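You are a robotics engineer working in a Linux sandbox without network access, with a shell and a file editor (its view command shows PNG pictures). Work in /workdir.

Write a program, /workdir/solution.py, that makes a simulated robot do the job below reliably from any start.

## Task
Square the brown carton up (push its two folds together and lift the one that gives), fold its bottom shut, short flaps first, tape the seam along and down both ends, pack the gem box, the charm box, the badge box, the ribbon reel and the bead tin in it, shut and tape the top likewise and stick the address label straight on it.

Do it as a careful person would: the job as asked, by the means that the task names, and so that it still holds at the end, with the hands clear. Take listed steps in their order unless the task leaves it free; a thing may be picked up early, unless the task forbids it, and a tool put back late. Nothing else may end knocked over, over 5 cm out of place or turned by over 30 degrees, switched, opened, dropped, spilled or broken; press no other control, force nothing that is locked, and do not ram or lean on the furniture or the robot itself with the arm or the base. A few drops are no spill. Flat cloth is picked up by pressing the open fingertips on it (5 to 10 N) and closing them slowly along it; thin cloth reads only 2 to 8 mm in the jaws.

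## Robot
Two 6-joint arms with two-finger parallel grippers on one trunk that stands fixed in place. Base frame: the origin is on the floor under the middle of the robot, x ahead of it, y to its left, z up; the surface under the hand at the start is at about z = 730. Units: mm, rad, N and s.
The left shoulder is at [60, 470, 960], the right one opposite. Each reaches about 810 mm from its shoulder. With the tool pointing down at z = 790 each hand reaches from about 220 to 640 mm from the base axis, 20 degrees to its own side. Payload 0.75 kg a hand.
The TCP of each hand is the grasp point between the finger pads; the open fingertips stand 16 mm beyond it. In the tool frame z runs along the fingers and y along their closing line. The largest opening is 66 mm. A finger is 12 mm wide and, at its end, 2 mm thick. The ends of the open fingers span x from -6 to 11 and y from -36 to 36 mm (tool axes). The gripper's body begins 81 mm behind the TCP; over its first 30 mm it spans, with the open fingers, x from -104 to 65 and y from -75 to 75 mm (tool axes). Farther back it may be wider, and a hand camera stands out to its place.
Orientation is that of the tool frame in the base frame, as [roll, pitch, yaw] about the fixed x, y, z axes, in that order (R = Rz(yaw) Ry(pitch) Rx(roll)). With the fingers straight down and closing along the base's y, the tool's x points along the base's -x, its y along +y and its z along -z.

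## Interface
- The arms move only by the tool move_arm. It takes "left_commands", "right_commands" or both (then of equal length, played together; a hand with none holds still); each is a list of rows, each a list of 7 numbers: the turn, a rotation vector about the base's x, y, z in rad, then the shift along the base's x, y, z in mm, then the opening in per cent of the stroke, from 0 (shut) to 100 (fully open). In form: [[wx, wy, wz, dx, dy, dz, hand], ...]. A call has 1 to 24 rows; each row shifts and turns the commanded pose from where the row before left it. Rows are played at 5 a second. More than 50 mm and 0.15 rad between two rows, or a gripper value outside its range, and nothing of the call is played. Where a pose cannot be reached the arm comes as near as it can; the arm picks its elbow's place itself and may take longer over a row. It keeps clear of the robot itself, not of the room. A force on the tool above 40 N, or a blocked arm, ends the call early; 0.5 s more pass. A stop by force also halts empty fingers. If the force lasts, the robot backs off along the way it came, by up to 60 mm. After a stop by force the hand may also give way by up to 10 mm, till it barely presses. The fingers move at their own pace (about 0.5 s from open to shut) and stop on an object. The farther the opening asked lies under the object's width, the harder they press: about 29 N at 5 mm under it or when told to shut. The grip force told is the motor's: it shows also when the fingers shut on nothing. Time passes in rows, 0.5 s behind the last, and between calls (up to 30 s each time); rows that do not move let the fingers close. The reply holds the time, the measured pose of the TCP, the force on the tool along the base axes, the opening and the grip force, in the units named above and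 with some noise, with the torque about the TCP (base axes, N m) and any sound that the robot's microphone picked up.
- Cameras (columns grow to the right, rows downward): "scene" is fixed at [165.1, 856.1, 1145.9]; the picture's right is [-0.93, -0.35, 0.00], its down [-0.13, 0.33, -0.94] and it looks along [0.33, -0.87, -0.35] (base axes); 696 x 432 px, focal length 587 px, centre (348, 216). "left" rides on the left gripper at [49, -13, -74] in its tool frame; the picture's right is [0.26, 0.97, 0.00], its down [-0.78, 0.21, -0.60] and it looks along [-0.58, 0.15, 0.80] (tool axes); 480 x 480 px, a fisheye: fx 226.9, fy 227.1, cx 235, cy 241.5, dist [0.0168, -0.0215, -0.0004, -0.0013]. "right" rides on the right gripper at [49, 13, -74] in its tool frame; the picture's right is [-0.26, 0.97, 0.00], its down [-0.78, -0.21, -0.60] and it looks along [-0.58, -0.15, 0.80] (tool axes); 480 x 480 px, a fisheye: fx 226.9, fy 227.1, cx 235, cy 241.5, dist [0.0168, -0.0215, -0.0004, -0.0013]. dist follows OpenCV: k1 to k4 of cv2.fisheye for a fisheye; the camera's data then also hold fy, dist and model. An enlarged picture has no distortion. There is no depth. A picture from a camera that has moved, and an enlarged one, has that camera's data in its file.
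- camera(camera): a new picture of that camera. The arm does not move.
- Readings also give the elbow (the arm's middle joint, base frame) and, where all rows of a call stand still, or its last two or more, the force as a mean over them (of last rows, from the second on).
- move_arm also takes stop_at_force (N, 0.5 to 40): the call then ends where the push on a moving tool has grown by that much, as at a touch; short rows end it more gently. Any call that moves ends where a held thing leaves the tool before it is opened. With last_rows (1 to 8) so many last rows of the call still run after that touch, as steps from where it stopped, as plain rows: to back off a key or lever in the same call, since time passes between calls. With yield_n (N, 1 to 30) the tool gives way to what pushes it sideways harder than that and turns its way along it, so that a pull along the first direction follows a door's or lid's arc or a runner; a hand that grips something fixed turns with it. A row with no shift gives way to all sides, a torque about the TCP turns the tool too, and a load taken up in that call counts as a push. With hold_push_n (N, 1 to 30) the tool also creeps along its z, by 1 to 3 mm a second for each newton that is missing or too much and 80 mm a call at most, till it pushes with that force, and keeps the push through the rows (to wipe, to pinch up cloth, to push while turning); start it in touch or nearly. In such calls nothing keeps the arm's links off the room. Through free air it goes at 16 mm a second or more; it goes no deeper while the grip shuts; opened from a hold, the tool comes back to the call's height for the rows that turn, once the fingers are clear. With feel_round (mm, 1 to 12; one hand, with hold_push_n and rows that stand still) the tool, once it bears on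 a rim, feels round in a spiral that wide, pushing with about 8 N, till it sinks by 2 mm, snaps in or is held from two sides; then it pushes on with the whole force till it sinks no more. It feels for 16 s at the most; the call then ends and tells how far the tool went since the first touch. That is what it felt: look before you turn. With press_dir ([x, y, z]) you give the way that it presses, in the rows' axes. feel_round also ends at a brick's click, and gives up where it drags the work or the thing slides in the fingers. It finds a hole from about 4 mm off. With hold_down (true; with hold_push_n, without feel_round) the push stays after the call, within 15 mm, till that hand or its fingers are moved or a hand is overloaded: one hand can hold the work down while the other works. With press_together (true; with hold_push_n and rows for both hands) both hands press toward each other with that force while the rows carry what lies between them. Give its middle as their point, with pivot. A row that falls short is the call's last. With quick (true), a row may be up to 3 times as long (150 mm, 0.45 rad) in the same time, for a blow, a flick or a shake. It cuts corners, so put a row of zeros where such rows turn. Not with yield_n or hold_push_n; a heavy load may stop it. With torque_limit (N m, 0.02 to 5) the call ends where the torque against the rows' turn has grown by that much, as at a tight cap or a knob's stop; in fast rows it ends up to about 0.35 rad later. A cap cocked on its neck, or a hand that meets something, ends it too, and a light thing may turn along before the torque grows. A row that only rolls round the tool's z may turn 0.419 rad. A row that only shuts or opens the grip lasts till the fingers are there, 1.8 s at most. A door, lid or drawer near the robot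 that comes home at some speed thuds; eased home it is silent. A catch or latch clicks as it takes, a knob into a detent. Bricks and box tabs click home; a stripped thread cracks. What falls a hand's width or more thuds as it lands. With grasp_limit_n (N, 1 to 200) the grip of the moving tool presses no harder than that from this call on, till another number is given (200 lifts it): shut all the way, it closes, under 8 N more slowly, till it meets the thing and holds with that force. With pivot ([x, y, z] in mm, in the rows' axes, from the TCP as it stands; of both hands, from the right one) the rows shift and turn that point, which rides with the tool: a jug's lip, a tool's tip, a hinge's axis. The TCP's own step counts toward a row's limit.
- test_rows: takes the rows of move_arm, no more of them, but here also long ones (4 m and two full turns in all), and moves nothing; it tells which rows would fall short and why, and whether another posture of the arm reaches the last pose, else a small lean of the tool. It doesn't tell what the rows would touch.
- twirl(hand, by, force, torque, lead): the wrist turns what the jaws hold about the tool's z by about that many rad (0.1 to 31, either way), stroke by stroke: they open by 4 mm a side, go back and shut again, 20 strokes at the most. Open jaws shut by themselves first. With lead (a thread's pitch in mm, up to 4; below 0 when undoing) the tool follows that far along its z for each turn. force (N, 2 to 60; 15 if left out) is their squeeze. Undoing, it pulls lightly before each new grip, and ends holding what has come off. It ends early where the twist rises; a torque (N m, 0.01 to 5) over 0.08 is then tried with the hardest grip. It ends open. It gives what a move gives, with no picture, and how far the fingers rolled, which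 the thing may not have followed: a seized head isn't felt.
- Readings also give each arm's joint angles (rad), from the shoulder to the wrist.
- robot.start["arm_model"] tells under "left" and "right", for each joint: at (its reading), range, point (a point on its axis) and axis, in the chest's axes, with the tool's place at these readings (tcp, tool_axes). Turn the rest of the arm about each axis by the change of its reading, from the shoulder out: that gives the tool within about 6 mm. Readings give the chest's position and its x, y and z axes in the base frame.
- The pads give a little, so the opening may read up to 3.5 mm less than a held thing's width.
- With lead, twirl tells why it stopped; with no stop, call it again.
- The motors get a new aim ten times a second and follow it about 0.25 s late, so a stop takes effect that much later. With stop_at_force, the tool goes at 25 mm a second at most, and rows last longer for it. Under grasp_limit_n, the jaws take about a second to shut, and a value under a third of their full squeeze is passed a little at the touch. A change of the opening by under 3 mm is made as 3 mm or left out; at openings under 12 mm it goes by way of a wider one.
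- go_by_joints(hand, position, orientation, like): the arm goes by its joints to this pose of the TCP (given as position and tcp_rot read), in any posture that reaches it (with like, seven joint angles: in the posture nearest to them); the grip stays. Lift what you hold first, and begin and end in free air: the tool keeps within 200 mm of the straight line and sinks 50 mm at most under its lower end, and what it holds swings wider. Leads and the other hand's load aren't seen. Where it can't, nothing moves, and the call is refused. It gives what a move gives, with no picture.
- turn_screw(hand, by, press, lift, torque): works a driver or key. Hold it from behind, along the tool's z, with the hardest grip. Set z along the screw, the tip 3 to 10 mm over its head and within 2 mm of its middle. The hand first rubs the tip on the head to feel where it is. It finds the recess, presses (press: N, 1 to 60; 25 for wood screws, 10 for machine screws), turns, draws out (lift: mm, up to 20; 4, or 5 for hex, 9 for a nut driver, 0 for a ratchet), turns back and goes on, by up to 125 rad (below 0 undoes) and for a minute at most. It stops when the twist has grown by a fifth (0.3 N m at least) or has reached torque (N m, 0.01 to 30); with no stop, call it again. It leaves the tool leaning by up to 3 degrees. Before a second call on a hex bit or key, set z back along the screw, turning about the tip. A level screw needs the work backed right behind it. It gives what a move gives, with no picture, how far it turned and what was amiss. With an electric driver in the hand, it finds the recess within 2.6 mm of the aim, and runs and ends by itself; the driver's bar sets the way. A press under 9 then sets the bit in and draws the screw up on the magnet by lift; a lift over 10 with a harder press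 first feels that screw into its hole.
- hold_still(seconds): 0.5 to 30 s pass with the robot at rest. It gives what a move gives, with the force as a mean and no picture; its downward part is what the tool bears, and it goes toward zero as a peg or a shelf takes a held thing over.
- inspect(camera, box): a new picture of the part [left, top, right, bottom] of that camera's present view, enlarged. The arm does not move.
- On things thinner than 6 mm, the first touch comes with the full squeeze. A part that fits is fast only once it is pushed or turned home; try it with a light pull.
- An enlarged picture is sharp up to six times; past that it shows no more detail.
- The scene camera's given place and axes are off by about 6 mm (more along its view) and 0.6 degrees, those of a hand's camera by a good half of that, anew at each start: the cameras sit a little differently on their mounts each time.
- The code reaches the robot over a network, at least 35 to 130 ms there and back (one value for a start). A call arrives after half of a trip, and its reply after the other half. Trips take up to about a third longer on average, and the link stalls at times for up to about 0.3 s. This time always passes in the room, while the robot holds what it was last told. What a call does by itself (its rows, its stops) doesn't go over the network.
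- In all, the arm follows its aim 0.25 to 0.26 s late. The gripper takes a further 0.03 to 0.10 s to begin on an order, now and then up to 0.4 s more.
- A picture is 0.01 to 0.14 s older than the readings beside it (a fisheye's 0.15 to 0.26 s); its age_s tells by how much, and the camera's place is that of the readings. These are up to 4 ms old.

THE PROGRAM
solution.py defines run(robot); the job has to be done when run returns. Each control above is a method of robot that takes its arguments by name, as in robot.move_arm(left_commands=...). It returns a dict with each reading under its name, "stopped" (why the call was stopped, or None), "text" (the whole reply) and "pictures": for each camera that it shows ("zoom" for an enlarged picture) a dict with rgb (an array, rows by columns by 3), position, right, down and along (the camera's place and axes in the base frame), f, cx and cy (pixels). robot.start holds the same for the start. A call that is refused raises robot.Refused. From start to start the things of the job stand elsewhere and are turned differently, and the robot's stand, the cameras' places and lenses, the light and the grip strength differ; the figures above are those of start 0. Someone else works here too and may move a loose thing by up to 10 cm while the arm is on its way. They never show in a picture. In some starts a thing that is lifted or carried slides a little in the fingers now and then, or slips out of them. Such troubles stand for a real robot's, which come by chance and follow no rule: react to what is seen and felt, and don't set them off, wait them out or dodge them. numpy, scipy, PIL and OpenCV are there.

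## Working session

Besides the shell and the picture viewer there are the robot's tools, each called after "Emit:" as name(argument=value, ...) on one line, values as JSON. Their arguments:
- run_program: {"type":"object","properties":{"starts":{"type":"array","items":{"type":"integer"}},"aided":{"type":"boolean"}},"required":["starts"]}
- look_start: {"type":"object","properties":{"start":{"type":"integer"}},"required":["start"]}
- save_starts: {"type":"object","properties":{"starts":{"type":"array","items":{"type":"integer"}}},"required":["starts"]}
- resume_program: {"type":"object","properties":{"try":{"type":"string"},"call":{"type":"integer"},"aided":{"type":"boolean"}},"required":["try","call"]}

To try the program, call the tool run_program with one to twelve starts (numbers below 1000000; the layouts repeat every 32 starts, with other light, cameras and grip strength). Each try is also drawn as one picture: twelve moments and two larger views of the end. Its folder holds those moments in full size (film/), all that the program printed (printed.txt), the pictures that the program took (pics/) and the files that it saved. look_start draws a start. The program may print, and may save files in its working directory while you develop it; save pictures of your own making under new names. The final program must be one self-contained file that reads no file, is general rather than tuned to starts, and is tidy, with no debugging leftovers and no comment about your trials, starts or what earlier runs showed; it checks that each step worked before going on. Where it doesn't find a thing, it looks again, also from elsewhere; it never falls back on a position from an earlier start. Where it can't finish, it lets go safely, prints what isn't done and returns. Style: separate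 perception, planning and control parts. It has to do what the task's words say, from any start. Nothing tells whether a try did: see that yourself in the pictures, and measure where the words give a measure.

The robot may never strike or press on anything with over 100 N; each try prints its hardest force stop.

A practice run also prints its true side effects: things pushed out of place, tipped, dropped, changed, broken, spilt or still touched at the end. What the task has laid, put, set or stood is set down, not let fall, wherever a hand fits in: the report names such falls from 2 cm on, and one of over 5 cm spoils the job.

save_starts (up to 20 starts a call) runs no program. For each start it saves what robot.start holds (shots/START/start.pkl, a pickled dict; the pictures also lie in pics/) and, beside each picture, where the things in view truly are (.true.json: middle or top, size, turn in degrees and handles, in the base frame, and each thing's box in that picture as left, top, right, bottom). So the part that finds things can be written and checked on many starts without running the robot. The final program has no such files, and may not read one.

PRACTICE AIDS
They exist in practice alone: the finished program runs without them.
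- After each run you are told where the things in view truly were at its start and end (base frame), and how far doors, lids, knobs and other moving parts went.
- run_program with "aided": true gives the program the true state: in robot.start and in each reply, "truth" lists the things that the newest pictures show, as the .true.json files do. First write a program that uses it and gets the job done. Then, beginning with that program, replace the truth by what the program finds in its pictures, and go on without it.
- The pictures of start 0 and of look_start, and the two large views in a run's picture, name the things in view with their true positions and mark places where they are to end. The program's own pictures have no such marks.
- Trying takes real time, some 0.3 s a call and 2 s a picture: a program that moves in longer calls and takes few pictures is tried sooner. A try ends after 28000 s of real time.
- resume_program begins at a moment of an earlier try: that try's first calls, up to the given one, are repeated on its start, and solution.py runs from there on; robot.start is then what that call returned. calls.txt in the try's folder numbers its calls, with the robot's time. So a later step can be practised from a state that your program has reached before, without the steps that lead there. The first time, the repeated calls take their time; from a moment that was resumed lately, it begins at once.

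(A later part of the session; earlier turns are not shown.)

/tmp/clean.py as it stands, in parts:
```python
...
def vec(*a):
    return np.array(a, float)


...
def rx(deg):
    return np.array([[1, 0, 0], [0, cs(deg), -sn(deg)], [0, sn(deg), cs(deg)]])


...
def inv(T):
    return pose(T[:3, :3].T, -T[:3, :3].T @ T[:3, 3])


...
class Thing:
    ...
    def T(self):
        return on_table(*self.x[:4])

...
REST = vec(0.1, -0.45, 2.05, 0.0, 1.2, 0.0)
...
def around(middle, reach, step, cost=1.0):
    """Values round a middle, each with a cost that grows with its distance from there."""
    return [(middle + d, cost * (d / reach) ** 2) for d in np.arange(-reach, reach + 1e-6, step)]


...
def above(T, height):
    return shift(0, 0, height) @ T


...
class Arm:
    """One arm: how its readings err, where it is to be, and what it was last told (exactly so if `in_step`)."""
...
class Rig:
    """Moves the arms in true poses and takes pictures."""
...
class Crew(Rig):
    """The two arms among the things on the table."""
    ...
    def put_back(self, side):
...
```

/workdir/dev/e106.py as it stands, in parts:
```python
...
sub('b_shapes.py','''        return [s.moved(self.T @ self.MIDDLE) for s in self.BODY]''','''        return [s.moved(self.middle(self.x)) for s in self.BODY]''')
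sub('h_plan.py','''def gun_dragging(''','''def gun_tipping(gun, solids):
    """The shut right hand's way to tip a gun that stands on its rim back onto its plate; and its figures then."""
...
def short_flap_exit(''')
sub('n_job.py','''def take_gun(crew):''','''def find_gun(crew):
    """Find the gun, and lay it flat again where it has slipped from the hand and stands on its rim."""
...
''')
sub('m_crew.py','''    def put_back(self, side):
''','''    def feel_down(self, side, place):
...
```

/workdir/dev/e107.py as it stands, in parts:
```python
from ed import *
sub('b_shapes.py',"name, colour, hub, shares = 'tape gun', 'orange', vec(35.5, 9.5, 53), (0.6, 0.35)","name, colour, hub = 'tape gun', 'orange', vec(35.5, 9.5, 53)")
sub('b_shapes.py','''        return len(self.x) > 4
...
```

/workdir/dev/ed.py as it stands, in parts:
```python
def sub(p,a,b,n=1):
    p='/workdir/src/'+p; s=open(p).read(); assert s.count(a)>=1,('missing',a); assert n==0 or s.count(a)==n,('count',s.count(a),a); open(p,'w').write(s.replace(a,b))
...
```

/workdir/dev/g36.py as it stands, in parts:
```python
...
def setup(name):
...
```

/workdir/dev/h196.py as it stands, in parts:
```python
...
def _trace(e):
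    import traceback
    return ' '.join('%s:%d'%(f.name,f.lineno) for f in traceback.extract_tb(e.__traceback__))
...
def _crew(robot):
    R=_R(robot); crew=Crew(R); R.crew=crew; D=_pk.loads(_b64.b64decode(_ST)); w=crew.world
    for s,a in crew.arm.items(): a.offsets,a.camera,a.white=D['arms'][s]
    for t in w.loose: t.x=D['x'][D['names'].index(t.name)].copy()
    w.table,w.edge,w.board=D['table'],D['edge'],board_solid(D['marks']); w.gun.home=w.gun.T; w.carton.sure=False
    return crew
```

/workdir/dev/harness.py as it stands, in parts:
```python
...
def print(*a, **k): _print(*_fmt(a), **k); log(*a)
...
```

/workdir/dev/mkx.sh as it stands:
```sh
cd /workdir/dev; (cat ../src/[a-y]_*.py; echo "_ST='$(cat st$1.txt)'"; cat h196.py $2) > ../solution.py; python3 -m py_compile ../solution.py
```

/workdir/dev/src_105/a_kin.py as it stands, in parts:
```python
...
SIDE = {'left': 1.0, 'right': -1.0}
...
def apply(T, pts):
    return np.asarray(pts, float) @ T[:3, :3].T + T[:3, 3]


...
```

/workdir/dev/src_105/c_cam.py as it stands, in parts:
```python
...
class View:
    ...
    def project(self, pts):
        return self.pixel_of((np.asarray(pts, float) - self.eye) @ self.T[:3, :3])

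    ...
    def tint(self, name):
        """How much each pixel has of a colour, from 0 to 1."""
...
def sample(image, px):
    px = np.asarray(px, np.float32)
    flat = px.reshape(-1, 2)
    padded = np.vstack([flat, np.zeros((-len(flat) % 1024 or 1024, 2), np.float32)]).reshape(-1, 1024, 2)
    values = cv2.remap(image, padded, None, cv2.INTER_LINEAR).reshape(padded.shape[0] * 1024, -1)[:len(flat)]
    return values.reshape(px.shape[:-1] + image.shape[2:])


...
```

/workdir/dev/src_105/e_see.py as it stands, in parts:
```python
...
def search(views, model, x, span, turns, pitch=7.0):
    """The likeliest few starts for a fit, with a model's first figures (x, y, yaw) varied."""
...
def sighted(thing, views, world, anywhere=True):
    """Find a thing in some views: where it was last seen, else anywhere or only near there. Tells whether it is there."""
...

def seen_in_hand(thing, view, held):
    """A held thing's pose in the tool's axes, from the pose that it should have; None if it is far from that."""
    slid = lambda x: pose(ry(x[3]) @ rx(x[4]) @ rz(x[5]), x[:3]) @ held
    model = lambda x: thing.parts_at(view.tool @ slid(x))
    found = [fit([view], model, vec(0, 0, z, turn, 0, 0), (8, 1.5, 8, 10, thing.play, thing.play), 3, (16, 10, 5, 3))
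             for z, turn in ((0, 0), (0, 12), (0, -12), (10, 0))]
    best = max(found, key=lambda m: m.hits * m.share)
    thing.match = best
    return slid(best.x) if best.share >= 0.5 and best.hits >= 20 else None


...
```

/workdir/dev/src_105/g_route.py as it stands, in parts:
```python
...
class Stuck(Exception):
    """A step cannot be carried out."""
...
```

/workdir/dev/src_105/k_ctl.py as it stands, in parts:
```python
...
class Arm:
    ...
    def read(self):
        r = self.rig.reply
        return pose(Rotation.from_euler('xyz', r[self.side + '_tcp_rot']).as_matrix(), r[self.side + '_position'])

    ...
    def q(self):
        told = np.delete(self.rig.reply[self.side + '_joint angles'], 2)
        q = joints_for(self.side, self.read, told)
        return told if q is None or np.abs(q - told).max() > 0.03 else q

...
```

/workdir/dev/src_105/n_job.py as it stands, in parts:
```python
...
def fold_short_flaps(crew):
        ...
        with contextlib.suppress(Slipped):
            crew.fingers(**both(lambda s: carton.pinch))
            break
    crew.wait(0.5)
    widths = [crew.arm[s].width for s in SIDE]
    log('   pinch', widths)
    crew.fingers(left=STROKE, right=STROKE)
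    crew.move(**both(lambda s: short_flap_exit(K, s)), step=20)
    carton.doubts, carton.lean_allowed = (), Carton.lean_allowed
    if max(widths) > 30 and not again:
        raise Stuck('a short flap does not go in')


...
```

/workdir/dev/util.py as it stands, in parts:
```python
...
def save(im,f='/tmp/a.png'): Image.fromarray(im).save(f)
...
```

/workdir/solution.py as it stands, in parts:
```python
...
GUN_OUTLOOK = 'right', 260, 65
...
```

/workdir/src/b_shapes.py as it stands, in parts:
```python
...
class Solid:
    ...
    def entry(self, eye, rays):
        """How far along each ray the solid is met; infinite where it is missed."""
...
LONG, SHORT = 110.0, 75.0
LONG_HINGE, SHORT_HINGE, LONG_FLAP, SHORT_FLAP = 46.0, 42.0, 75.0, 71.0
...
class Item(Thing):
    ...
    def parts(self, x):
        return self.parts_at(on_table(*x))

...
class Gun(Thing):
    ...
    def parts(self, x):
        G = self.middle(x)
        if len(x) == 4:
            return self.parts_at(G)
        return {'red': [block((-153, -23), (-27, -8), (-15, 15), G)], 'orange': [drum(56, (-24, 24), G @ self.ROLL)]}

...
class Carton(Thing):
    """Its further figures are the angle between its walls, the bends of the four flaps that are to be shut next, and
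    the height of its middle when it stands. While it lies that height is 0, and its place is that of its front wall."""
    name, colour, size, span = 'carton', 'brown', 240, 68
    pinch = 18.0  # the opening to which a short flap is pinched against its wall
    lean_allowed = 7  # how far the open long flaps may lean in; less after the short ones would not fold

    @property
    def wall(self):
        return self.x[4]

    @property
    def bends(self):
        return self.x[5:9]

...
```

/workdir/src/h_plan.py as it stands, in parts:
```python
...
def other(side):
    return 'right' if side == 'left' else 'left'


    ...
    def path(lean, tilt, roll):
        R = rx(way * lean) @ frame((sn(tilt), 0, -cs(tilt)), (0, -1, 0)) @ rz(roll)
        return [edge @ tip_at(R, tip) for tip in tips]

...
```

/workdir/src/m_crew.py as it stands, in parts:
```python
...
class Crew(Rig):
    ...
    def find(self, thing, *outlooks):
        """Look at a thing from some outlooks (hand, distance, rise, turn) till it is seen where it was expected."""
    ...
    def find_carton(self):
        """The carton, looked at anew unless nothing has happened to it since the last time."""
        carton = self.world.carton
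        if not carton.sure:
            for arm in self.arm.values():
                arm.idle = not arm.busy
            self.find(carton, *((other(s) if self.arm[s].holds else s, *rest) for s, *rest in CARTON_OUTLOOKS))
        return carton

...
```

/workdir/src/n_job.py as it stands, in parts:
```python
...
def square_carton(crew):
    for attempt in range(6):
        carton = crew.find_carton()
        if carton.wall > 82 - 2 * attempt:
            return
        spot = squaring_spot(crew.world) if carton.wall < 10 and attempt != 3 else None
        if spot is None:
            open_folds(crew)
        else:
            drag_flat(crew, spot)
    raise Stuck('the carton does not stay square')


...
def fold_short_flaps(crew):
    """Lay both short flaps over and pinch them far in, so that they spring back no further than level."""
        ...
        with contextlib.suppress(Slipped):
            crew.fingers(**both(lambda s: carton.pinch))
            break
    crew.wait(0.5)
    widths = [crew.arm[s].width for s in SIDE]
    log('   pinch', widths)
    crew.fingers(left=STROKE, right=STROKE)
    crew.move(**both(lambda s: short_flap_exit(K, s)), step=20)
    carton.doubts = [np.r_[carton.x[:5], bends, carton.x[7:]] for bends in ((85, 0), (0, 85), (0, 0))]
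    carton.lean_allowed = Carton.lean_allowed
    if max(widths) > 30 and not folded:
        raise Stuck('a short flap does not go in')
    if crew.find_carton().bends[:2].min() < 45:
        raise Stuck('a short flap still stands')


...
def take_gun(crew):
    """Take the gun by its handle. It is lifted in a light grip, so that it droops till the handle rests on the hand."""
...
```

```bash
cd /workdir/dev; F=$(grep -l "^def seen_in_hand" ../src/*.py); cat > e108.py <<E
from ed import *
sub('$(basename $F)','''def seen_in_hand(''','''def upright_share(carton, views, side):
    """How much brown shows where a short flap, if it stood upright, would stand out from the rest of the carton."""
    places = [(SIDE[side] * LONG, y, SHORT_HINGE + z) for y in range(-48, 49, 8) for z in range(22, 63, 8)]
    points, rest, brown = apply(carton.K, places), carton.parts(carton.x)['brown'], []
    for view in views:
        px = view.project(points)
        clear = np.isinf(np.min([s.entry(view.eye, points - view.eye) for s in rest], 0)) & (sample(view.free, px) > 0.5)
        brown.extend(sample(view.tint('brown'), px)[clear] > 0.4)
    return np.mean(brown) if len(brown) >= 10 else 0.0


def seen_in_hand(''')
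sub('n_job.py','''    carton.doubts = [np.r_[carton.x[:5], bends, carton.x[7:]] for bends in ((85, 0), (0, 85), (0, 0))]
    carton.lean_allowed = Carton.lean_allowed
''','''    carton.doubts, carton.lean_allowed = (), Carton.lean_allowed
''')
sub('n_job.py','''    if crew.find_carton().bends[:2].min() < 45:
        raise Stuck('a short flap still stands')
''','''    crew.find_carton()
    upright = np.array([upright_share(carton, carton.views, side) > 0.85 for side in SIDE])
    if upright.any():
        carton.bends[:2][upright] = 0
        raise Stuck('a short flap still stands')
''')
sub('m_crew.py','''            self.find(carton, *((other(s) if''','''            carton.views = self.find(carton, *((other(s) if''')
sub('b_shapes.py','''    lean_allowed = 7 ''','''    views = ()  # those in which it was last found
    lean_allowed = 7 ''')
E
python3 e108.py
cat > g40.py <<'E'
exec(open('g36.py').read())
import re
L=[l for l in open('/tmp/o39') if 'ERR' not in l]; names=sorted({l.split()[0] for l in L})[int(sys.argv[1])::2]
for name in names:
    c,V,files,get,marks=setup(name); w=c.world; k=w.carton
    C=[l.split() for l in open(f'/workdir/runs/{name}/calls.txt')]; cams=[i for i,l in enumerate(C) if l[3]=='camera']; out=[]
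    for l in L:
        if l.split()[0]!=name: continue
        t=l.split()[1]; x=np.array(re.search(r'\[(.*?)\]',l)[1].split(),float); i=[i for i,q in enumerate(C) if q[1]==t][0]
        a=[q for q,ci in enumerate(cams) if ci>i][0]
        for b in ((a,a-2,a+5,a+7) if '234' in name else (a,a-2) if float(t)<620 and name[-1] in '0147' else (a,)):
            W=[get(f) for f in files[b:b+2]]; k.x=x.copy(); k.x[5:7]=85; k.doubts=(); ok=sighted(k,W,w)
            out.append(('after' if b>=a else 'BEFORE',int(ok),[round(float(upright_share(k,W,s)),2) for s in SIDE]))
    print(name,*out,flush=True)
E
export OMP_NUM_THREADS=1; (timeout 120 python3 g40.py 0 > /tmp/o40a 2>&1 & timeout 120 python3 g40.py 1 > /tmp/o40b 2>&1; wait); cat /tmp/o40a /tmp/o40b
```

```text
102_start194 ('after', 1, [0.09, 0.16]) ('BEFORE', 1, [1.0, 1.0]) ('after', 1, [0.0, 0.09])
102_start200 ('after', 1, [0.0, 0.2]) ('BEFORE', 1, [0.0, 1.0]) ('after', 1, [0.0, 0.08])
102_start213 ('after', 1, [0.06, 0.12]) ('after', 1, [0.0, 0.18])
102_start215 ('after', 1, [0.47, 0.03]) ('after', 1, [0.11, 0.04])
102_start221 ('after', 1, [0.0, 0.0]) ('BEFORE', 1, [1.0, 1.0]) ('after', 1, [0.0, 0.12])
102_start223 ('after', 1, [0.0, 0.09]) ('after', 1, [0.0, 0.02])
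105_start225 ('after', 1, [0.0, 0.1]) ('after', 1, [0.0, 0.02])
105_start228 ('after', 1, [0.0, 0.21]) ('after', 1, [0.0, 0.21])
105_start231 ('after', 1, [0.0, 0.27]) ('BEFORE', 1, [0.0, 1.0]) ('after', 1, [0.0, 0.4])
105_start235 ('after', 1, [0.26, 0.27]) ('after', 1, [0.0, 0.11])
105_start237 ('after', 1, [0.08, 0.19]) ('BEFORE', 1, [0.0, 1.0]) ('after', 1, [0.0, 0.25])
105_start243 ('after', 1, [0.0, 0.05]) ('after', 1, [0.0, 0.09])
102_start197 ('after', 1, [0.25, 0.05]) ('BEFORE', 1, [1.0, 1.0]) ('after', 1, [0.0, 0.08])
102_start201 ('after', 1, [0.0, 0.0]) ('BEFORE', 1, [0.0, 1.0]) ('after', 1, [0.0, 0.15])
102_start214 ('after', 1, [0.04, 0.03]) ('BEFORE', 0, [1.0, 1.0]) ('after', 1, [0.0, 0.12])
102_start220 ('after', 1, [0.02, 0.15]) ('BEFORE', 1, [1.0, 1.0]) ('after', 1, [0.0, 0.04])
102_start222 ('after', 1, [0.0, 0.29]) ('after', 1, [0.0, 0.05])
105_start224 ('after', 1, [0.12, 0.13]) ('BEFORE', 1, [1.0, 1.0]) ('after', 1, [0.0, 0.04])
105_start227 ('after', 1, [0.0, 0.13]) ('BEFORE', 1, [0.0, 1.0]) ('after', 1, [0.17, 0.08])
105_start230 ('after', 1, [0.0, 0.06]) ('BEFORE', 1, [1.0, 1.0]) ('after', 1, [0.0, 0.02])
105_start234 ('after', 1, [0.66, 1.0]) ('BEFORE', 0, [1.0, 1.0]) ('after', 1, [0.9, 1.0]) ('after', 1, [0.0, 1.0])
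105_start236 ('after', 1, [0.0, 0.06]) ('after', 1, [0.0, 0.18])
105_start241 ('after', 1, [0.0, 0.27]) ('BEFORE', 1, [0.0, 1.0])
```

```bash
cd /workdir/dev; sed -i 's/carton.views, side) > 0.85/carton.views, side) > 0.93/' ../src/n_job.py; python3 clean.py; python3 lint.py ../solution.py; cp ../solution.py clean_108.py
cat > g41.py <<'E'
exec(open('g36.py').read())
exec(compile(open('clean_108.py').read(),'clean','exec'))
Arm.q=property(lambda s:s.aim); Arm.width=property(lambda s:18.0)
Rig._play=lambda s,o,**k:None; Rig.wait=lambda s,t:None
def jump(s,side,q): s.arm[side].aim=q; s.arm[side].in_step=True
Rig.jump=jump
mv=Rig.move
def case(name,pair,x,loud=False):
    c,V,files,get,marks=setup(name); k=c.world.carton; k.x=np.array(x,float); k.doubts=(); k.sure=True
    for t in c.world.items: t.x=vec(500,450,0,730)
    c.world.label.x=vec(515,-440,0,730); c.world.gun.x=vec(500,-280,1,730); c.world.gun.home=c.world.gun.T
    for s,a in c.arm.items(): a.aim=REST-a.offsets; a.idle=True; a.holds=None; a.push=np.zeros(3)
    Crew.look=lambda s,side:get(pair[side!='left'])
    K=k.K
    def move(s,*a,**kw):
        mv(s,*a,**kw)
        if loud: print('    ',[apply(inv(K)@s.arm[h].goal,(1.5,0,16)).round() for h in SIDE])
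    Rig.move=move
    try: fold_short_flaps(c); print(name,'passes',k.x.round())
    except Stuck as e: print(name,'Stuck:',e,k.x.round())
case('105_start241',('210_left','215_right'),(418,-50,152,731,90,0,0,0,0,121))
case('105_start234',('256_left','261_right'),(369,-2,155,731,90,0,0,0,0,121))
case('105_start241',('210_left','215_right'),(418,-50,152,731,90,85,0,0,0,121),True)
case('105_start241',('210_left','215_right'),(418,-50,152,731,90,0,85,0,0,121))
case('105_start241',('210_left','215_right'),(418,-50,152,731,90,85,85,0,0,121))
E
timeout 70 python3 g41.py; diff clean_105.py clean_108.py | grep '^[<>]' | cut -c1-150
cat > x5.py <<'E'
def run(robot):
    crew=_crew(robot); T=crew.robot.T; g=crew.world.gun; crew.world.carton.sure=True
    crew.world.carton.x[:3]=424,-66,146
    crew.arm['left'].push=vec(0,0,-12); crew.arm['left'].idle=False; g.astray=True
    real=crew.find; n=[0]
    def find(t,*o):
        n[0]+=1
        if n[0]==1: raise Stuck('first look skipped')
        return real(t,*o)
    crew.find=find
    try:
        take_gun(crew); arm=crew.arm['right']
        place=arm.taken_at; arm.taken_at=above(place,-48); crew.robot.loud=True
        crew.put_back('right'); crew.robot.loud=False; crew.find(g,GUN_OUTLOOK); print(g.x.round(),T.get('red tape gun'))
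    except Stuck as e: print(e,_trace(e))
E
```

```text
undefined []
unused arg spread x
long lines [] 2688
105_start241 passes [418. -56. 146. 732.  90.  84.  85.  -2.  -0. 121.]
105_start234 Stuck: a short flap still stands [363.   0. 152. 730.  90.  85.   0.   1.   3. 121.]
     [array([155.,  26.,  27.]), array([-171.,  -26.,   91.])]
     [array([155.,  26.,  27.]), array([-117.,  -15.,   82.])]
     [array([155.,  26.,  27.]), array([-98., -15.,  54.])]
     [array([98., 16., 62.]), array([-98., -15.,  54.])]
     [array([98., 16., 38.]), array([-98., -16.,  38.])]
     [array([100.,  26.,  12.]), array([-100.,  -26.,   12.])]
     [array([187.,  26.,  97.]), array([-187.,  -26.,   97.])]
105_start241 passes [418. -56. 146. 732.  90.  84.  85.  -2.  -0. 121.]
105_start241 passes [418. -56. 146. 732.  90.  84.  85.  -2.  -0. 121.]
105_start241 passes [418. -56. 146. 732.  90.  84.  85.  -2.  -0. 121.]
<     It belongs at `home`; it is `astray` from being taken till it has been put back there."""
<     name, colour, hub, shares = 'tape gun', 'orange', vec(35.5, 9.5, 53), (0.6, 0.35)
>     It belongs at `home`; it is `astray` from being taken till it has been put back there.
>     Where it has come to stand on the rim of its roll, it has two more figures: its roll and its pitch."""
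>     name, colour, hub = 'tape gun', 'orange', vec(35.5, 9.5, 53)
>     @property
>     def on_rim(self):
>         return self.x is not None and len(self.x) > 4
> 
>     @property
>     def shares(self):
>         return (0.35 if self.doubts or self.on_rim else 0.6), 0.35
> 
>     def middle(self, x):
>         if len(x) == 4:
>             return on_table(*x) @ self.MIDDLE
>         return on_table(*x[:4]) @ pose(ry(x[5]) @ rx(x[4]), (35.5, 0, 56)) @ inv(self.ROLL)
> 
>     def spread(self, x):
>         return (10, 10, 10, 3, 3, 8)[:len(x)]
> 
<         return self.parts_at(on_table(*x) @ self.MIDDLE)
>         G = self.middle(x)
>         if len(x) == 4:
>             return self.parts_at(G)
>         return {'red': [block((-153, -23), (-27, -8), (-15, 15), G)], 'orange': [drum(56, (-24, 24), G @ self.ROLL)]}
<         return [s.moved(self.T @ self.MIDDLE) for s in self.BODY]
>         return [s.moved(self.middle(self.x)) for s in self.BODY]
>     views = ()  # those in which it was last found
> def upright_share(carton, views, side):
>     """How much brown shows where a short flap, if it stood upright, would stand out from the rest of the carton."""
>     places = [(SIDE[side] * LONG, y, SHORT_HINGE + z) for y in range(-48, 49, 8) for z in range(22, 63, 8)]
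>     points, rest, brown = apply(carton.K, places), carton.parts(carton.x)['brown'], []
>     for view in views:
>         px = view.project(points)
>         clear = np.isinf(np.min([s.entry(view.eye, points - view.eye) for s in rest], 0)) & (sample(view.free, px) > 0.5)
>         brown.extend(sample(view.tint('brown'), px)[clear] > 0.4)
>     return np.mean(brown) if len(brown) >= 10 else 0.0
> 
> 
> def end_stop_path(K, side):
>     """In place of that, the hand stands against the end wall, so that the other one cannot shove the carton away."""
>     first, *rest = short_flap_path(K, side)
>     return [first] + [end_pose(K, side, -43, -15)] * len(rest)
> 
> 
> def gun_tipping(gun, solids):
>     """The shut right hand's way to tip a gun that stands on its rim back onto its plate; and its figures then."""
>     way = np.sign(gun.x[4])
>     edge = gun.T @ shift(35.5, 29 * way, 0)
>     tips = [(0, -80 * way, 170), (0, -75 * way, 96)] + [rx(-way * a) @ (0, -53 * way, 96) for a in range(0, 61, 10)]
>     tips.append(tips[-1] + 70 * UP)
> 
>     def path(lean, tilt, roll):
>         R = rx(way * lean) @ frame((sn(tilt), 0, -cs(tilt)), (0, -1, 0)) @ rz(roll)
>         return [edge @ tip_at(R, tip) for tip in tips]
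> 
>     leanings = by_cost(around(20, 20, 10), around(30, 30, 15), around(0, 90, 45))
>     best = choose(itertools.starmap(path, leanings), lambda p: [margin('right', p, solids, hand_points(0))], 12)[0]
>     flat = edge @ shift(0, 56 * way, 0) @ inv(Gun.ROLL)
>     return best, np.r_[flat[:2, 3], gun.x[2:4]]
> 
> 
<             self.find(carton, *((other(s) if self.arm[s].holds else s, *rest) for s, *rest in CARTON_OUTLOOKS))
>             carton.views = self.find(carton, *((other(s) if self.arm[s].holds else s, *rest) for s, *rest in CARTON_OUTLOOKS))
>     def feel_down(self, side, place):
>         """Lower what a hand holds toward a place till the table bears it; tells the hand's pose then."""
>         for height in range(70, 0, -6):
>             self.move(**{side: above(place, height)}, step=6)
>             if self.arm[side].lag[2] > 8:
>                 break
>         return above(place, height + self.arm[side].lag[2])
> 
<         self.move(**{side: above(place, 2)}, step=15)
>         try:
>             self.move(**{side: above(place, 2)}, step=15)
>         except Stuck:  # a thing that has slid in the fingers comes down early
>             place = self.feel_down(side, place)
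<     K, again = carton.K, carton.bends[:2].min() > 45
<     paths = both(lambda s: short_flap_path(K, s))
>     K, folded = carton.K, [side for side, bend in zip(SIDE, carton.bends) if bend > 45]
>     stops = folded if len(folded) == 1 else []
>     paths = both(lambda s: (end_stop_path if s in stops else short_flap_path)(K, s))
>     for side in stops:
>         crew.move(**{side: [end_pose(K, side, -43, 25), end_pose(K, side, 14, 20, 16)]}, step=10)
<     if max(widths) > 30 and not again:
>     if max(widths) > 30 and not folded:
>     crew.find_carton()
>     upright = np.array([upright_share(carton, carton.views, side) > 0.93 for side in SIDE])
>     if upright.any():
>         carton.bends[:2][upright] = 0
>         raise Stuck('a short flap still stands')
> def find_gun(crew):
>     """Find the gun, and lay it flat again where it has slipped from the hand and stands on its rim."""
>     gun = crew.world.gun
>     try:
>         crew.find(gun, GUN_OUTLOOK)
>     except Stuck:
>         gun.doubts = [np.r_[gun.x[:4], more] for more in ((), (90, 0), (-90, 0))]
>         crew.find(gun, (*GUN_OUTLOOK, -30), (*GUN_OUTLOOK, 30))
>     if gun.on_rim:
>         path, flat = gun_tipping(gun, crew.world.solids(gun))
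>         crew.fly('right', *path)
>         crew.fingers(right=0)
>         crew.move(right=path[1], step=15)
>         crew.move(right=path[2:-1], step=6)
>         crew.move(right=path[-1], step=15)
>         gun.expect(flat)
>         crew.find(gun, GUN_OUTLOOK)
>     if gun.on_rim:
>         raise Stuck('the tape gun does not lie down')
> 
> 
<     crew.find(gun, GUN_OUTLOOK)
>     find_gun(crew)
>     if crew.arm['right'].holds:
>         crew.put_back('right')
```

```bash
cd /workdir/dev; sh mkx.sh 241 x5.py
```

```text
(no output)
```

Emit:
resume_program(try="105_start241", call=234, aided=true)

```text
start 241: the program ran to its end; ended at 443 s after 29 calls; force stops 0; side effects: oc carton back bottom is still touched; oc carton front bottom is still touched; picture: runs/107_start241/film.png
truly, at the start (base frame, mm): brown carton middle [459.0, 4.0, 732.0], turned -82.0 degrees; gem box middle [506.0, 368.0, 744.0], turned -128.0 degrees; brown carton inside top [420.0, -2.0, 808.0], turned -82.0 degrees; charm box middle [377.0, 311.0, 745.0], turned -159.0 degrees; badge box middle [649.0, 259.0, 742.0], turned 90.0 degrees; ribbon reel middle [470.0, 170.0, 744.0], turned -107.0 degrees; bead tin middle [568.0, 231.0, 743.0], turned -24.0 degrees; address label middle [417.0, -503.0, 805.0], turned -86.0 degrees; brown carton left bottom flap middle [375.0, 27.0, 738.0], turned to 0.0 degrees (shut 90.0, open 0.0); brown carton left wall middle [454.0, 39.0, 738.0], turned to 2.0 degrees (shut 90.0, open 0.0); brown carton front bottom flap middle [376.0, -8.0, 732.0], turned to 0.0 degrees (shut 90.0, open 0.0); brown carton back bottom flap middle [398.0, -157.0, 741.0], turned to 0.0 degrees (shut 90.0, open 0.0); brown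 carton left top flap middle [534.0, 50.0, 738.0], turned to 0.0 degrees (shut 90.0, open 0.0); brown carton back wall middle [481.0, -145.0, 741.0], turned to 178.0 degrees (shut 90.0, open 0.0); brown carton front top flap middle [542.0, 16.0, 732.0], turned to 0.0 degrees (shut 90.0, open 0.0); brown carton back top flap middle [564.0, -133.0, 741.0], turned to 0.0 degrees (shut 90.0, open 0.0)
truly, at the end (base frame, mm): brown carton middle [382.0, -130.0, 851.0], turned -34.0 degrees; gem box middle [506.0, 368.0, 744.0], turned -128.0 degrees; brown carton inside top [424.0, -66.0, 891.0], turned -34.0 degrees; charm box middle [377.0, 311.0, 745.0], turned -159.0 degrees; badge box middle [649.0, 259.0, 742.0], turned 90.0 degrees; ribbon reel middle [470.0, 180.0, 744.0], turned -105.0 degrees; bead tin middle [568.0, 231.0, 743.0], turned -24.0 degrees; address label middle [417.0, -503.0, 805.0], turned -87.0 degrees; brown carton left bottom flap middle [361.0, -22.0, 894.0], turned to 89.4 degrees (shut 90.0, open 0.0); brown carton back bottom flap middle [441.0, -30.0, 904.0], turned to 79.3 degrees (shut 90.0, open 0.0); brown carton left wall middle [329.0, -2.0, 851.0], turned to 92.3 degrees (shut 90.0, open 0.0); brown carton front bottom flap middle [403.0, -98.0, 903.0], turned to 81.7 degrees (shut 90.0, open 0.0); brown carton back wall middle [462.0, 2.0, 851.0], turned to 87.7 degrees (shut 90.0, open 0.0); brown carton left top flap middle [329.0, -2.0, 772.0], turned to -0.0 degrees (shut 90.0, open 0.0); red tape gun middle [411.0, -310.0, 775.0], turned 23.0 degrees; brown carton front top flap middle [382.0, -128.0, 768.0], turned to 2.0 degrees (shut 90.0, open 0.0)
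truly, parts that move: brown carton left bottom flap turns from 90 (shut) to 0 (open) degrees: 0 at the start, 0 to 89.6 on the way, 89.4 at the end; brown carton left wall turns from 90 (shut) to 0 (open) degrees: 2 at the start, 2 to 92.3 on the way, 92.3 at the end; brown carton front bottom flap turns from 90 (shut) to 0 (open) degrees: 0 at the start, 0 to 85.6 on the way, 81.7 at the end; brown carton back bottom flap turns from 90 (shut) to 0 (open) degrees: 0 at the start, 0 to 84 on the way, 79.3 at the end; brown carton left top flap turns from 90 (shut) to 0 (open) degrees: 0 at the start, 0 to 0 on the way, -0 at the end; brown carton back wall turns from 90 (shut) to 0 (open) degrees: 178 at the start, 87.7 to 178 on the way, 87.7 at the end; brown carton front top flap turns from 90 (shut) to 0 (open) degrees: 0 at the start, 0 to 2.1 on the way, 2 at the end; brown carton back top flap turns from 90 (shut) to 0 (open) degrees: 0 at the start, 0 to 0 on the way, 0 at the end
the tape gun does not lie down run:2752 take_gun:2400 find_gun:2394
```

```bash
cd /workdir; cp dev/clean_108.py solution.py; python3 -m py_compile solution.py; python3 -c "
from PIL import Image
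S=[228,224,225,227,231,235,236,237,243]
W=Image.new('RGB',(1920,3*404))
for i,s in enumerate(S):
    W.paste(Image.open(f'runs/105_start{s}/film.png').convert('RGB').crop((0,596,640,1000)),((i%3)*640,(i//3)*404))
W.save('/tmp/m105.png')"
```

```text
(no output)
```

View /tmp/m105.png

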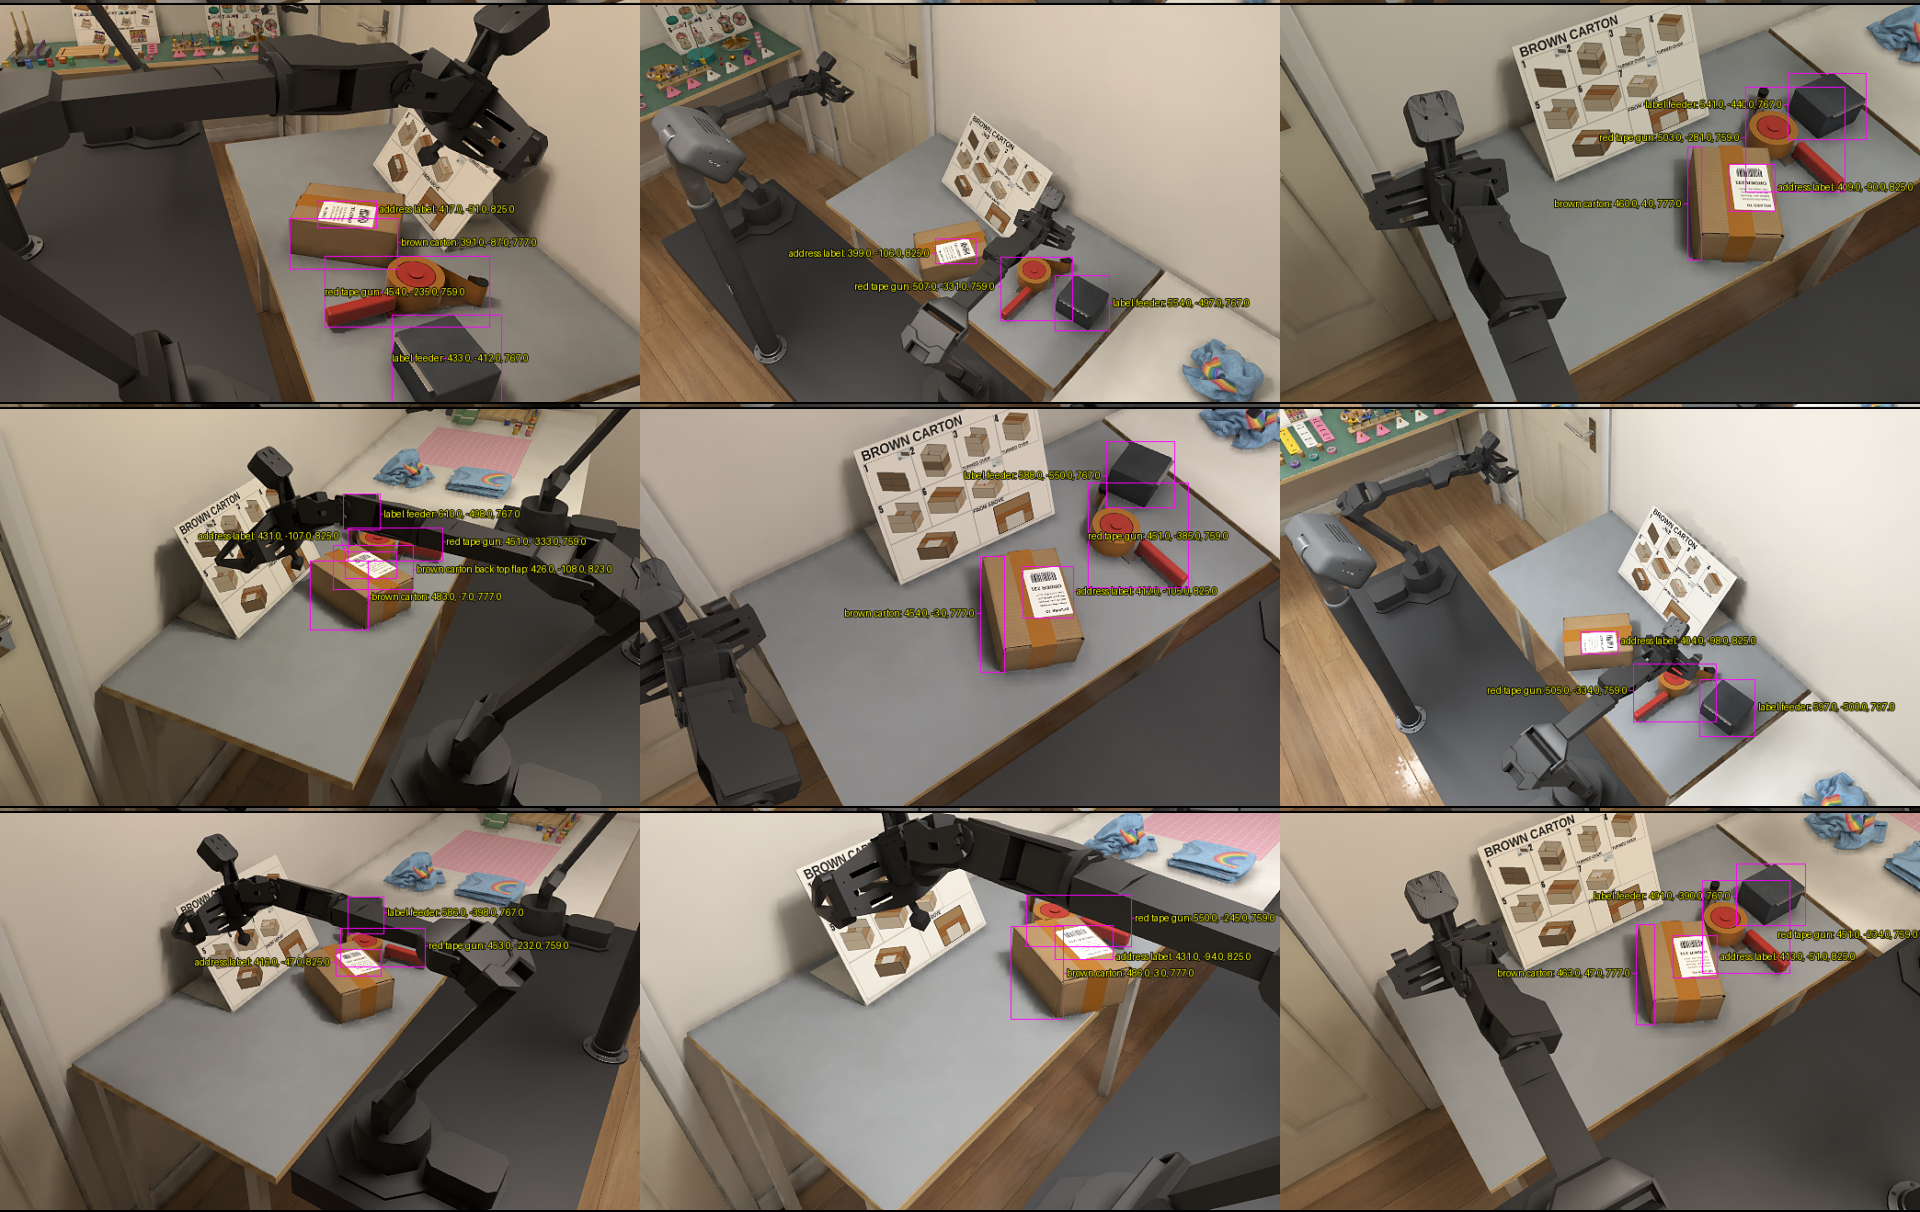

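```bash
cd /workdir/dev; rm -rf src_108; cp -r ../src src_108; cat > e109.py <<'E'
from ed import *
sub('h_plan.py','''way to tip a gun that stands on its rim back onto its plate; and its figures then."""''','''way to draw a gun that stands on its rim over by the top of its roll; and its figures then."""''')
sub('h_plan.py','''[(0, -80 * way, 170), (0, -75 * way, 96)] + [rx(-way * a) @ (0, -53 * way, 96) for a in range(0, 61, 10)]''','''[(0, -18 * way, 180), (0, -18 * way, 125)] + [rx(-way * a) @ (0, -18 * way, 109) for a in range(0, 51, 10)]''')
sub('h_plan.py','around(20, 20, 10), around(30, 30, 15), around(0, 90, 45))\n    best','around(0, 20, 10), around(15, 30, 15), around(0, 90, 45))\n    best')
sub('n_job.py','''        crew.move(right=path[2:-1], step=6)
''','''        crew.move(right=path[2], step=5, push={'right': (0, 0, -5)})
        crew.move(right=path[3:-1], step=6, push={'right': (0, 0, -3)})
''')
E
python3 e109.py; python3 clean.py; python3 lint.py ../solution.py; cp ../solution.py clean_109.py; sh mkx.sh 241 x5.py
```

```text
undefined []
unused arg spread x
long lines [] 2689
```

Emit:
resume_program(try="105_start241", call=234, aided=true)

```text
start 241: the program ran to its end; ended at 497 s after 62 calls; force stops 1, the hardest at 40 N; side effects: oc carton back bottom is still touched; oc carton front bottom is still touched; picture: runs/108_start241/film.png
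truly, at the start (base frame, mm): brown carton middle [459.0, 4.0, 732.0], turned -82.0 degrees; gem box middle [506.0, 368.0, 744.0], turned -128.0 degrees; brown carton inside top [420.0, -2.0, 808.0], turned -82.0 degrees; charm box middle [377.0, 311.0, 745.0], turned -159.0 degrees; badge box middle [649.0, 259.0, 742.0], turned 90.0 degrees; ribbon reel middle [470.0, 170.0, 744.0], turned -107.0 degrees; bead tin middle [568.0, 231.0, 743.0], turned -24.0 degrees; address label middle [417.0, -503.0, 805.0], turned -86.0 degrees; brown carton left bottom flap middle [375.0, 27.0, 738.0], turned to 0.0 degrees (shut 90.0, open 0.0); brown carton left wall middle [454.0, 39.0, 738.0], turned to 2.0 degrees (shut 90.0, open 0.0); brown carton front bottom flap middle [376.0, -8.0, 732.0], turned to 0.0 degrees (shut 90.0, open 0.0); brown carton back bottom flap middle [398.0, -157.0, 741.0], turned to 0.0 degrees (shut 90.0, open 0.0); brown carton left top flap middle [534.0, 50.0, 738.0], turned to 0.0 degrees (shut 90.0, open 0.0); brown carton back wall middle [481.0, -145.0, 741.0], turned to 178.0 degrees (shut 90.0, open 0.0); brown carton front top flap middle [542.0, 16.0, 732.0], turned to 0.0 degrees (shut 90.0, open 0.0); brown carton back top flap middle [564.0, -133.0, 741.0], turned to 0.0 degrees (shut 90.0, open 0.0)
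truly, at the end (base frame, mm): brown carton middle [382.0, -130.0, 851.0], turned -34.0 degrees; gem box middle [506.0, 368.0, 744.0], turned -128.0 degrees; brown carton inside top [424.0, -66.0, 891.0], turned -34.0 degrees; charm box middle [377.0, 311.0, 745.0], turned -159.0 degrees; badge box middle [649.0, 259.0, 742.0], turned 90.0 degrees; ribbon reel middle [470.0, 180.0, 744.0], turned -105.0 degrees; bead tin middle [568.0, 231.0, 743.0], turned -24.0 degrees; address label middle [417.0, -503.0, 805.0], turned -87.0 degrees; brown carton left bottom flap middle [361.0, -22.0, 894.0], turned to 89.3 degrees (shut 90.0, open 0.0); brown carton back bottom flap middle [442.0, -29.0, 908.0], turned to 74.1 degrees (shut 90.0, open 0.0); brown carton front bottom flap middle [402.0, -99.0, 906.0], turned to 77.1 degrees (shut 90.0, open 0.0); brown carton left wall middle [329.0, -2.0, 851.0], turned to 92.3 degrees (shut 90.0, open 0.0); brown carton back wall middle [462.0, 2.0, 851.0], turned to 87.7 degrees (shut 90.0, open 0.0); brown carton right bottom flap middle [482.0, -106.0, 894.0], turned to 89.4 degrees (shut 90.0, open 0.0); brown carton left top flap middle [329.0, -2.0, 772.0], turned to -0.0 degrees (shut 90.0, open 0.0); brown carton front top flap middle [382.0, -128.0, 768.0], turned to 1.9 degrees (shut 90.0, open 0.0)
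truly, parts that move: brown carton left bottom flap turns from 90 (shut) to 0 (open) degrees: 0 at the start, 0 to 89.6 on the way, 89.3 at the end; brown carton left wall turns from 90 (shut) to 0 (open) degrees: 2 at the start, 2 to 92.3 on the way, 92.3 at the end; brown carton front bottom flap turns from 90 (shut) to 0 (open) degrees: 0 at the start, 0 to 85.6 on the way, 77.1 at the end; brown carton back bottom flap turns from 90 (shut) to 0 (open) degrees: 0 at the start, 0 to 84 on the way, 74.1 at the end; brown carton left top flap turns from 90 (shut) to 0 (open) degrees: 0 at the start, 0 to 0 on the way, -0 at the end; brown carton back wall turns from 90 (shut) to 0 (open) degrees: 178 at the start, 87.7 to 178 on the way, 87.7 at the end; brown carton front top flap turns from 90 (shut) to 0 (open) degrees: 0 at the start, 0 to 2.1 on the way, 1.9 at the end; brown carton back top flap turns from 90 (shut) to 0 (open) degrees: 0 at the start, -1 to 0 on the way, -1 at the end
drag gun
      unsettled right [ 1.6 -0.8  0.8] [-0.9 -3.1 -4.8 13.7 -2.3 -5. ]
gun width 22.0
   light 24.1 22.0
   F [0. 0. 5.] [3. 0. 1.] [array([ 2., -1.,  4.]), array([ -3.,  -2., 126.])]
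   !! stopped in row 8 (right hand): the force on the tool passed its limit at 40 N (the readings are from after the stop); the commanded pose is now the measured one | t: 478.3 left_position: [360.9, -26.8, 927.6] left_tcp_rot: [-3.084, 0.815, 2.573] left_force: [-2.0, 2.2, 0.4] left_torque: [-0.09, -0.01, 0.02] left_width: 50.6 left_finger_force: 0.2 left_joint angles: [1.147, 0.447, 0.0, 1.609, -0.846, 0.482, 1.196] left_elbow: [135.9, 303.1, 1205.0] right_position: [478.4, -355.4, 745.3] right_tcp_rot: [-3.063, -0.803, -0.105] right_force: [1.6, 0.5, -1.7] right_torque: [-0.19,  [-2.  2.  0.] [ 2.  0. -2.]
   F [0. 0. 1.] [  6.   3. -14.] [array([0., 0., 0.]), array([ 26.,   9., -30.])]
   F [-0.  1.  1.] [-4. -2.  2.] [array([ 0., -0.,  1.]), array([ 2.,  1., 10.])]
   F [1. 0. 2.] [-6. -2.  4.] [array([ 0., -0.,  1.]), array([ 1.,  0., 10.])]
   F [0. 2. 1.] [-6. -0.  5.] [array([ 0., -0.,  1.]), array([ 2.,  1., 11.])]
   F [1. 0. 1.] [-6. -2.  4.] [array([ 0., -1.,  1.]), array([ 4.,  2., 14.])]
   F [ 1. -1.  1.] [-5. -1.  5.] [array([ 0., -1.,  2.]), array([ 5.,  1., 13.])]
   F [-0. -0.  1.] [-5. -1.  5.] [array([ 0., -1.,  2.]), array([ 4.,  1., 14.])]
   F [ 0. -0.  1.] [-7. -2. 13.] [array([ 0., -0.,  2.]), array([ 4.,  1., 14.])]
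   F [ 0. -0.  1.] [-5. -1. 10.] [array([ 1., -1.,  2.]), array([ 8.,  2., 13.])]
   F [ 1. -1.  2.] [ 3.  2. -3.] [array([ 0., -1.,  2.]), array([ 23.,   4., -96.])]
[ 503. -343.    7.  730.] {'name': 'red tape gun', 'centre': [502.0, -342.0, 759.0], 'size': [307.0, 125.0, 58.0], 'yaw': 7.0, 'tilt': 0, 'foot_top_z': [730.0, 788.0], 'handles': [[411.0, -370.0, 759.0]]}
```

```bash
cd /workdir; cp dev/clean_109.py solution.py; python3 -m py_compile solution.py
```

```text
(no output)
```

```bash
cd /workdir; cmp solution.py dev/clean_109.py && echo same; grep -nE "truth|pickle|open\(|_ST\b|\bnote\(|\blog\(|_tg\b" solution.py | head; head -16 solution.py; tail -10 solution.py; cd dev; sed -i 's/clean_108/clean_109/; s/,121),True)/,121))/' g41.py; timeout 40 python3 g41.py
```

```text
same
1008:    logs = [np.log(cv2.GaussianBlur(v.rgb.astype(np.float32), (0, 0), 0.7) + 5) for v in views]
"""Squares a flat carton up, shuts and tapes its bottom, packs five things in it, shuts and tapes its top and labels it.

Perception calibrates the arms from the hand cameras and finds things by fitting their outlines. Planning chooses hand
poses by their clearance and by the joints' room. Control leads the soft arms through those poses. The job's steps, at
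the end, each look before they act, check what they did, and are begun anew where something went wrong.
Lengths are in mm, forces in N and angles in degrees, but for those of the joints; poses are 4 x 4 matrices.
"""
import contextlib
import functools
import itertools
import math
import re

import cv2
import numpy as np
from scipy import ndimage

def run(robot):
    crew = Crew(robot)
    for done, (_, *step) in enumerate(STEPS):
        try:
            persist(crew, *step)
        except Exception as trouble:
            print('Giving up (%s). Not done: %s' % (trouble, ', '.join(what for what, *_ in STEPS[done:])))
            break
    crew.clear_away()
105_start241 passes [418. -56. 146. 732.  90.  84.  85.  -2.  -0. 121.]
105_start234 Stuck: a short flap still stands [363.   0. 152. 730.  90.  85.   0.   1.   3. 121.]
105_start241 passes [418. -56. 146. 732.  90.  84.  85.  -2.  -0. 121.]
105_start241 passes [418. -56. 146. 732.  90.  84.  85.  -2.  -0. 121.]
105_start241 passes [418. -56. 146. 732.  90.  84.  85.  -2.  -0. 121.]
```

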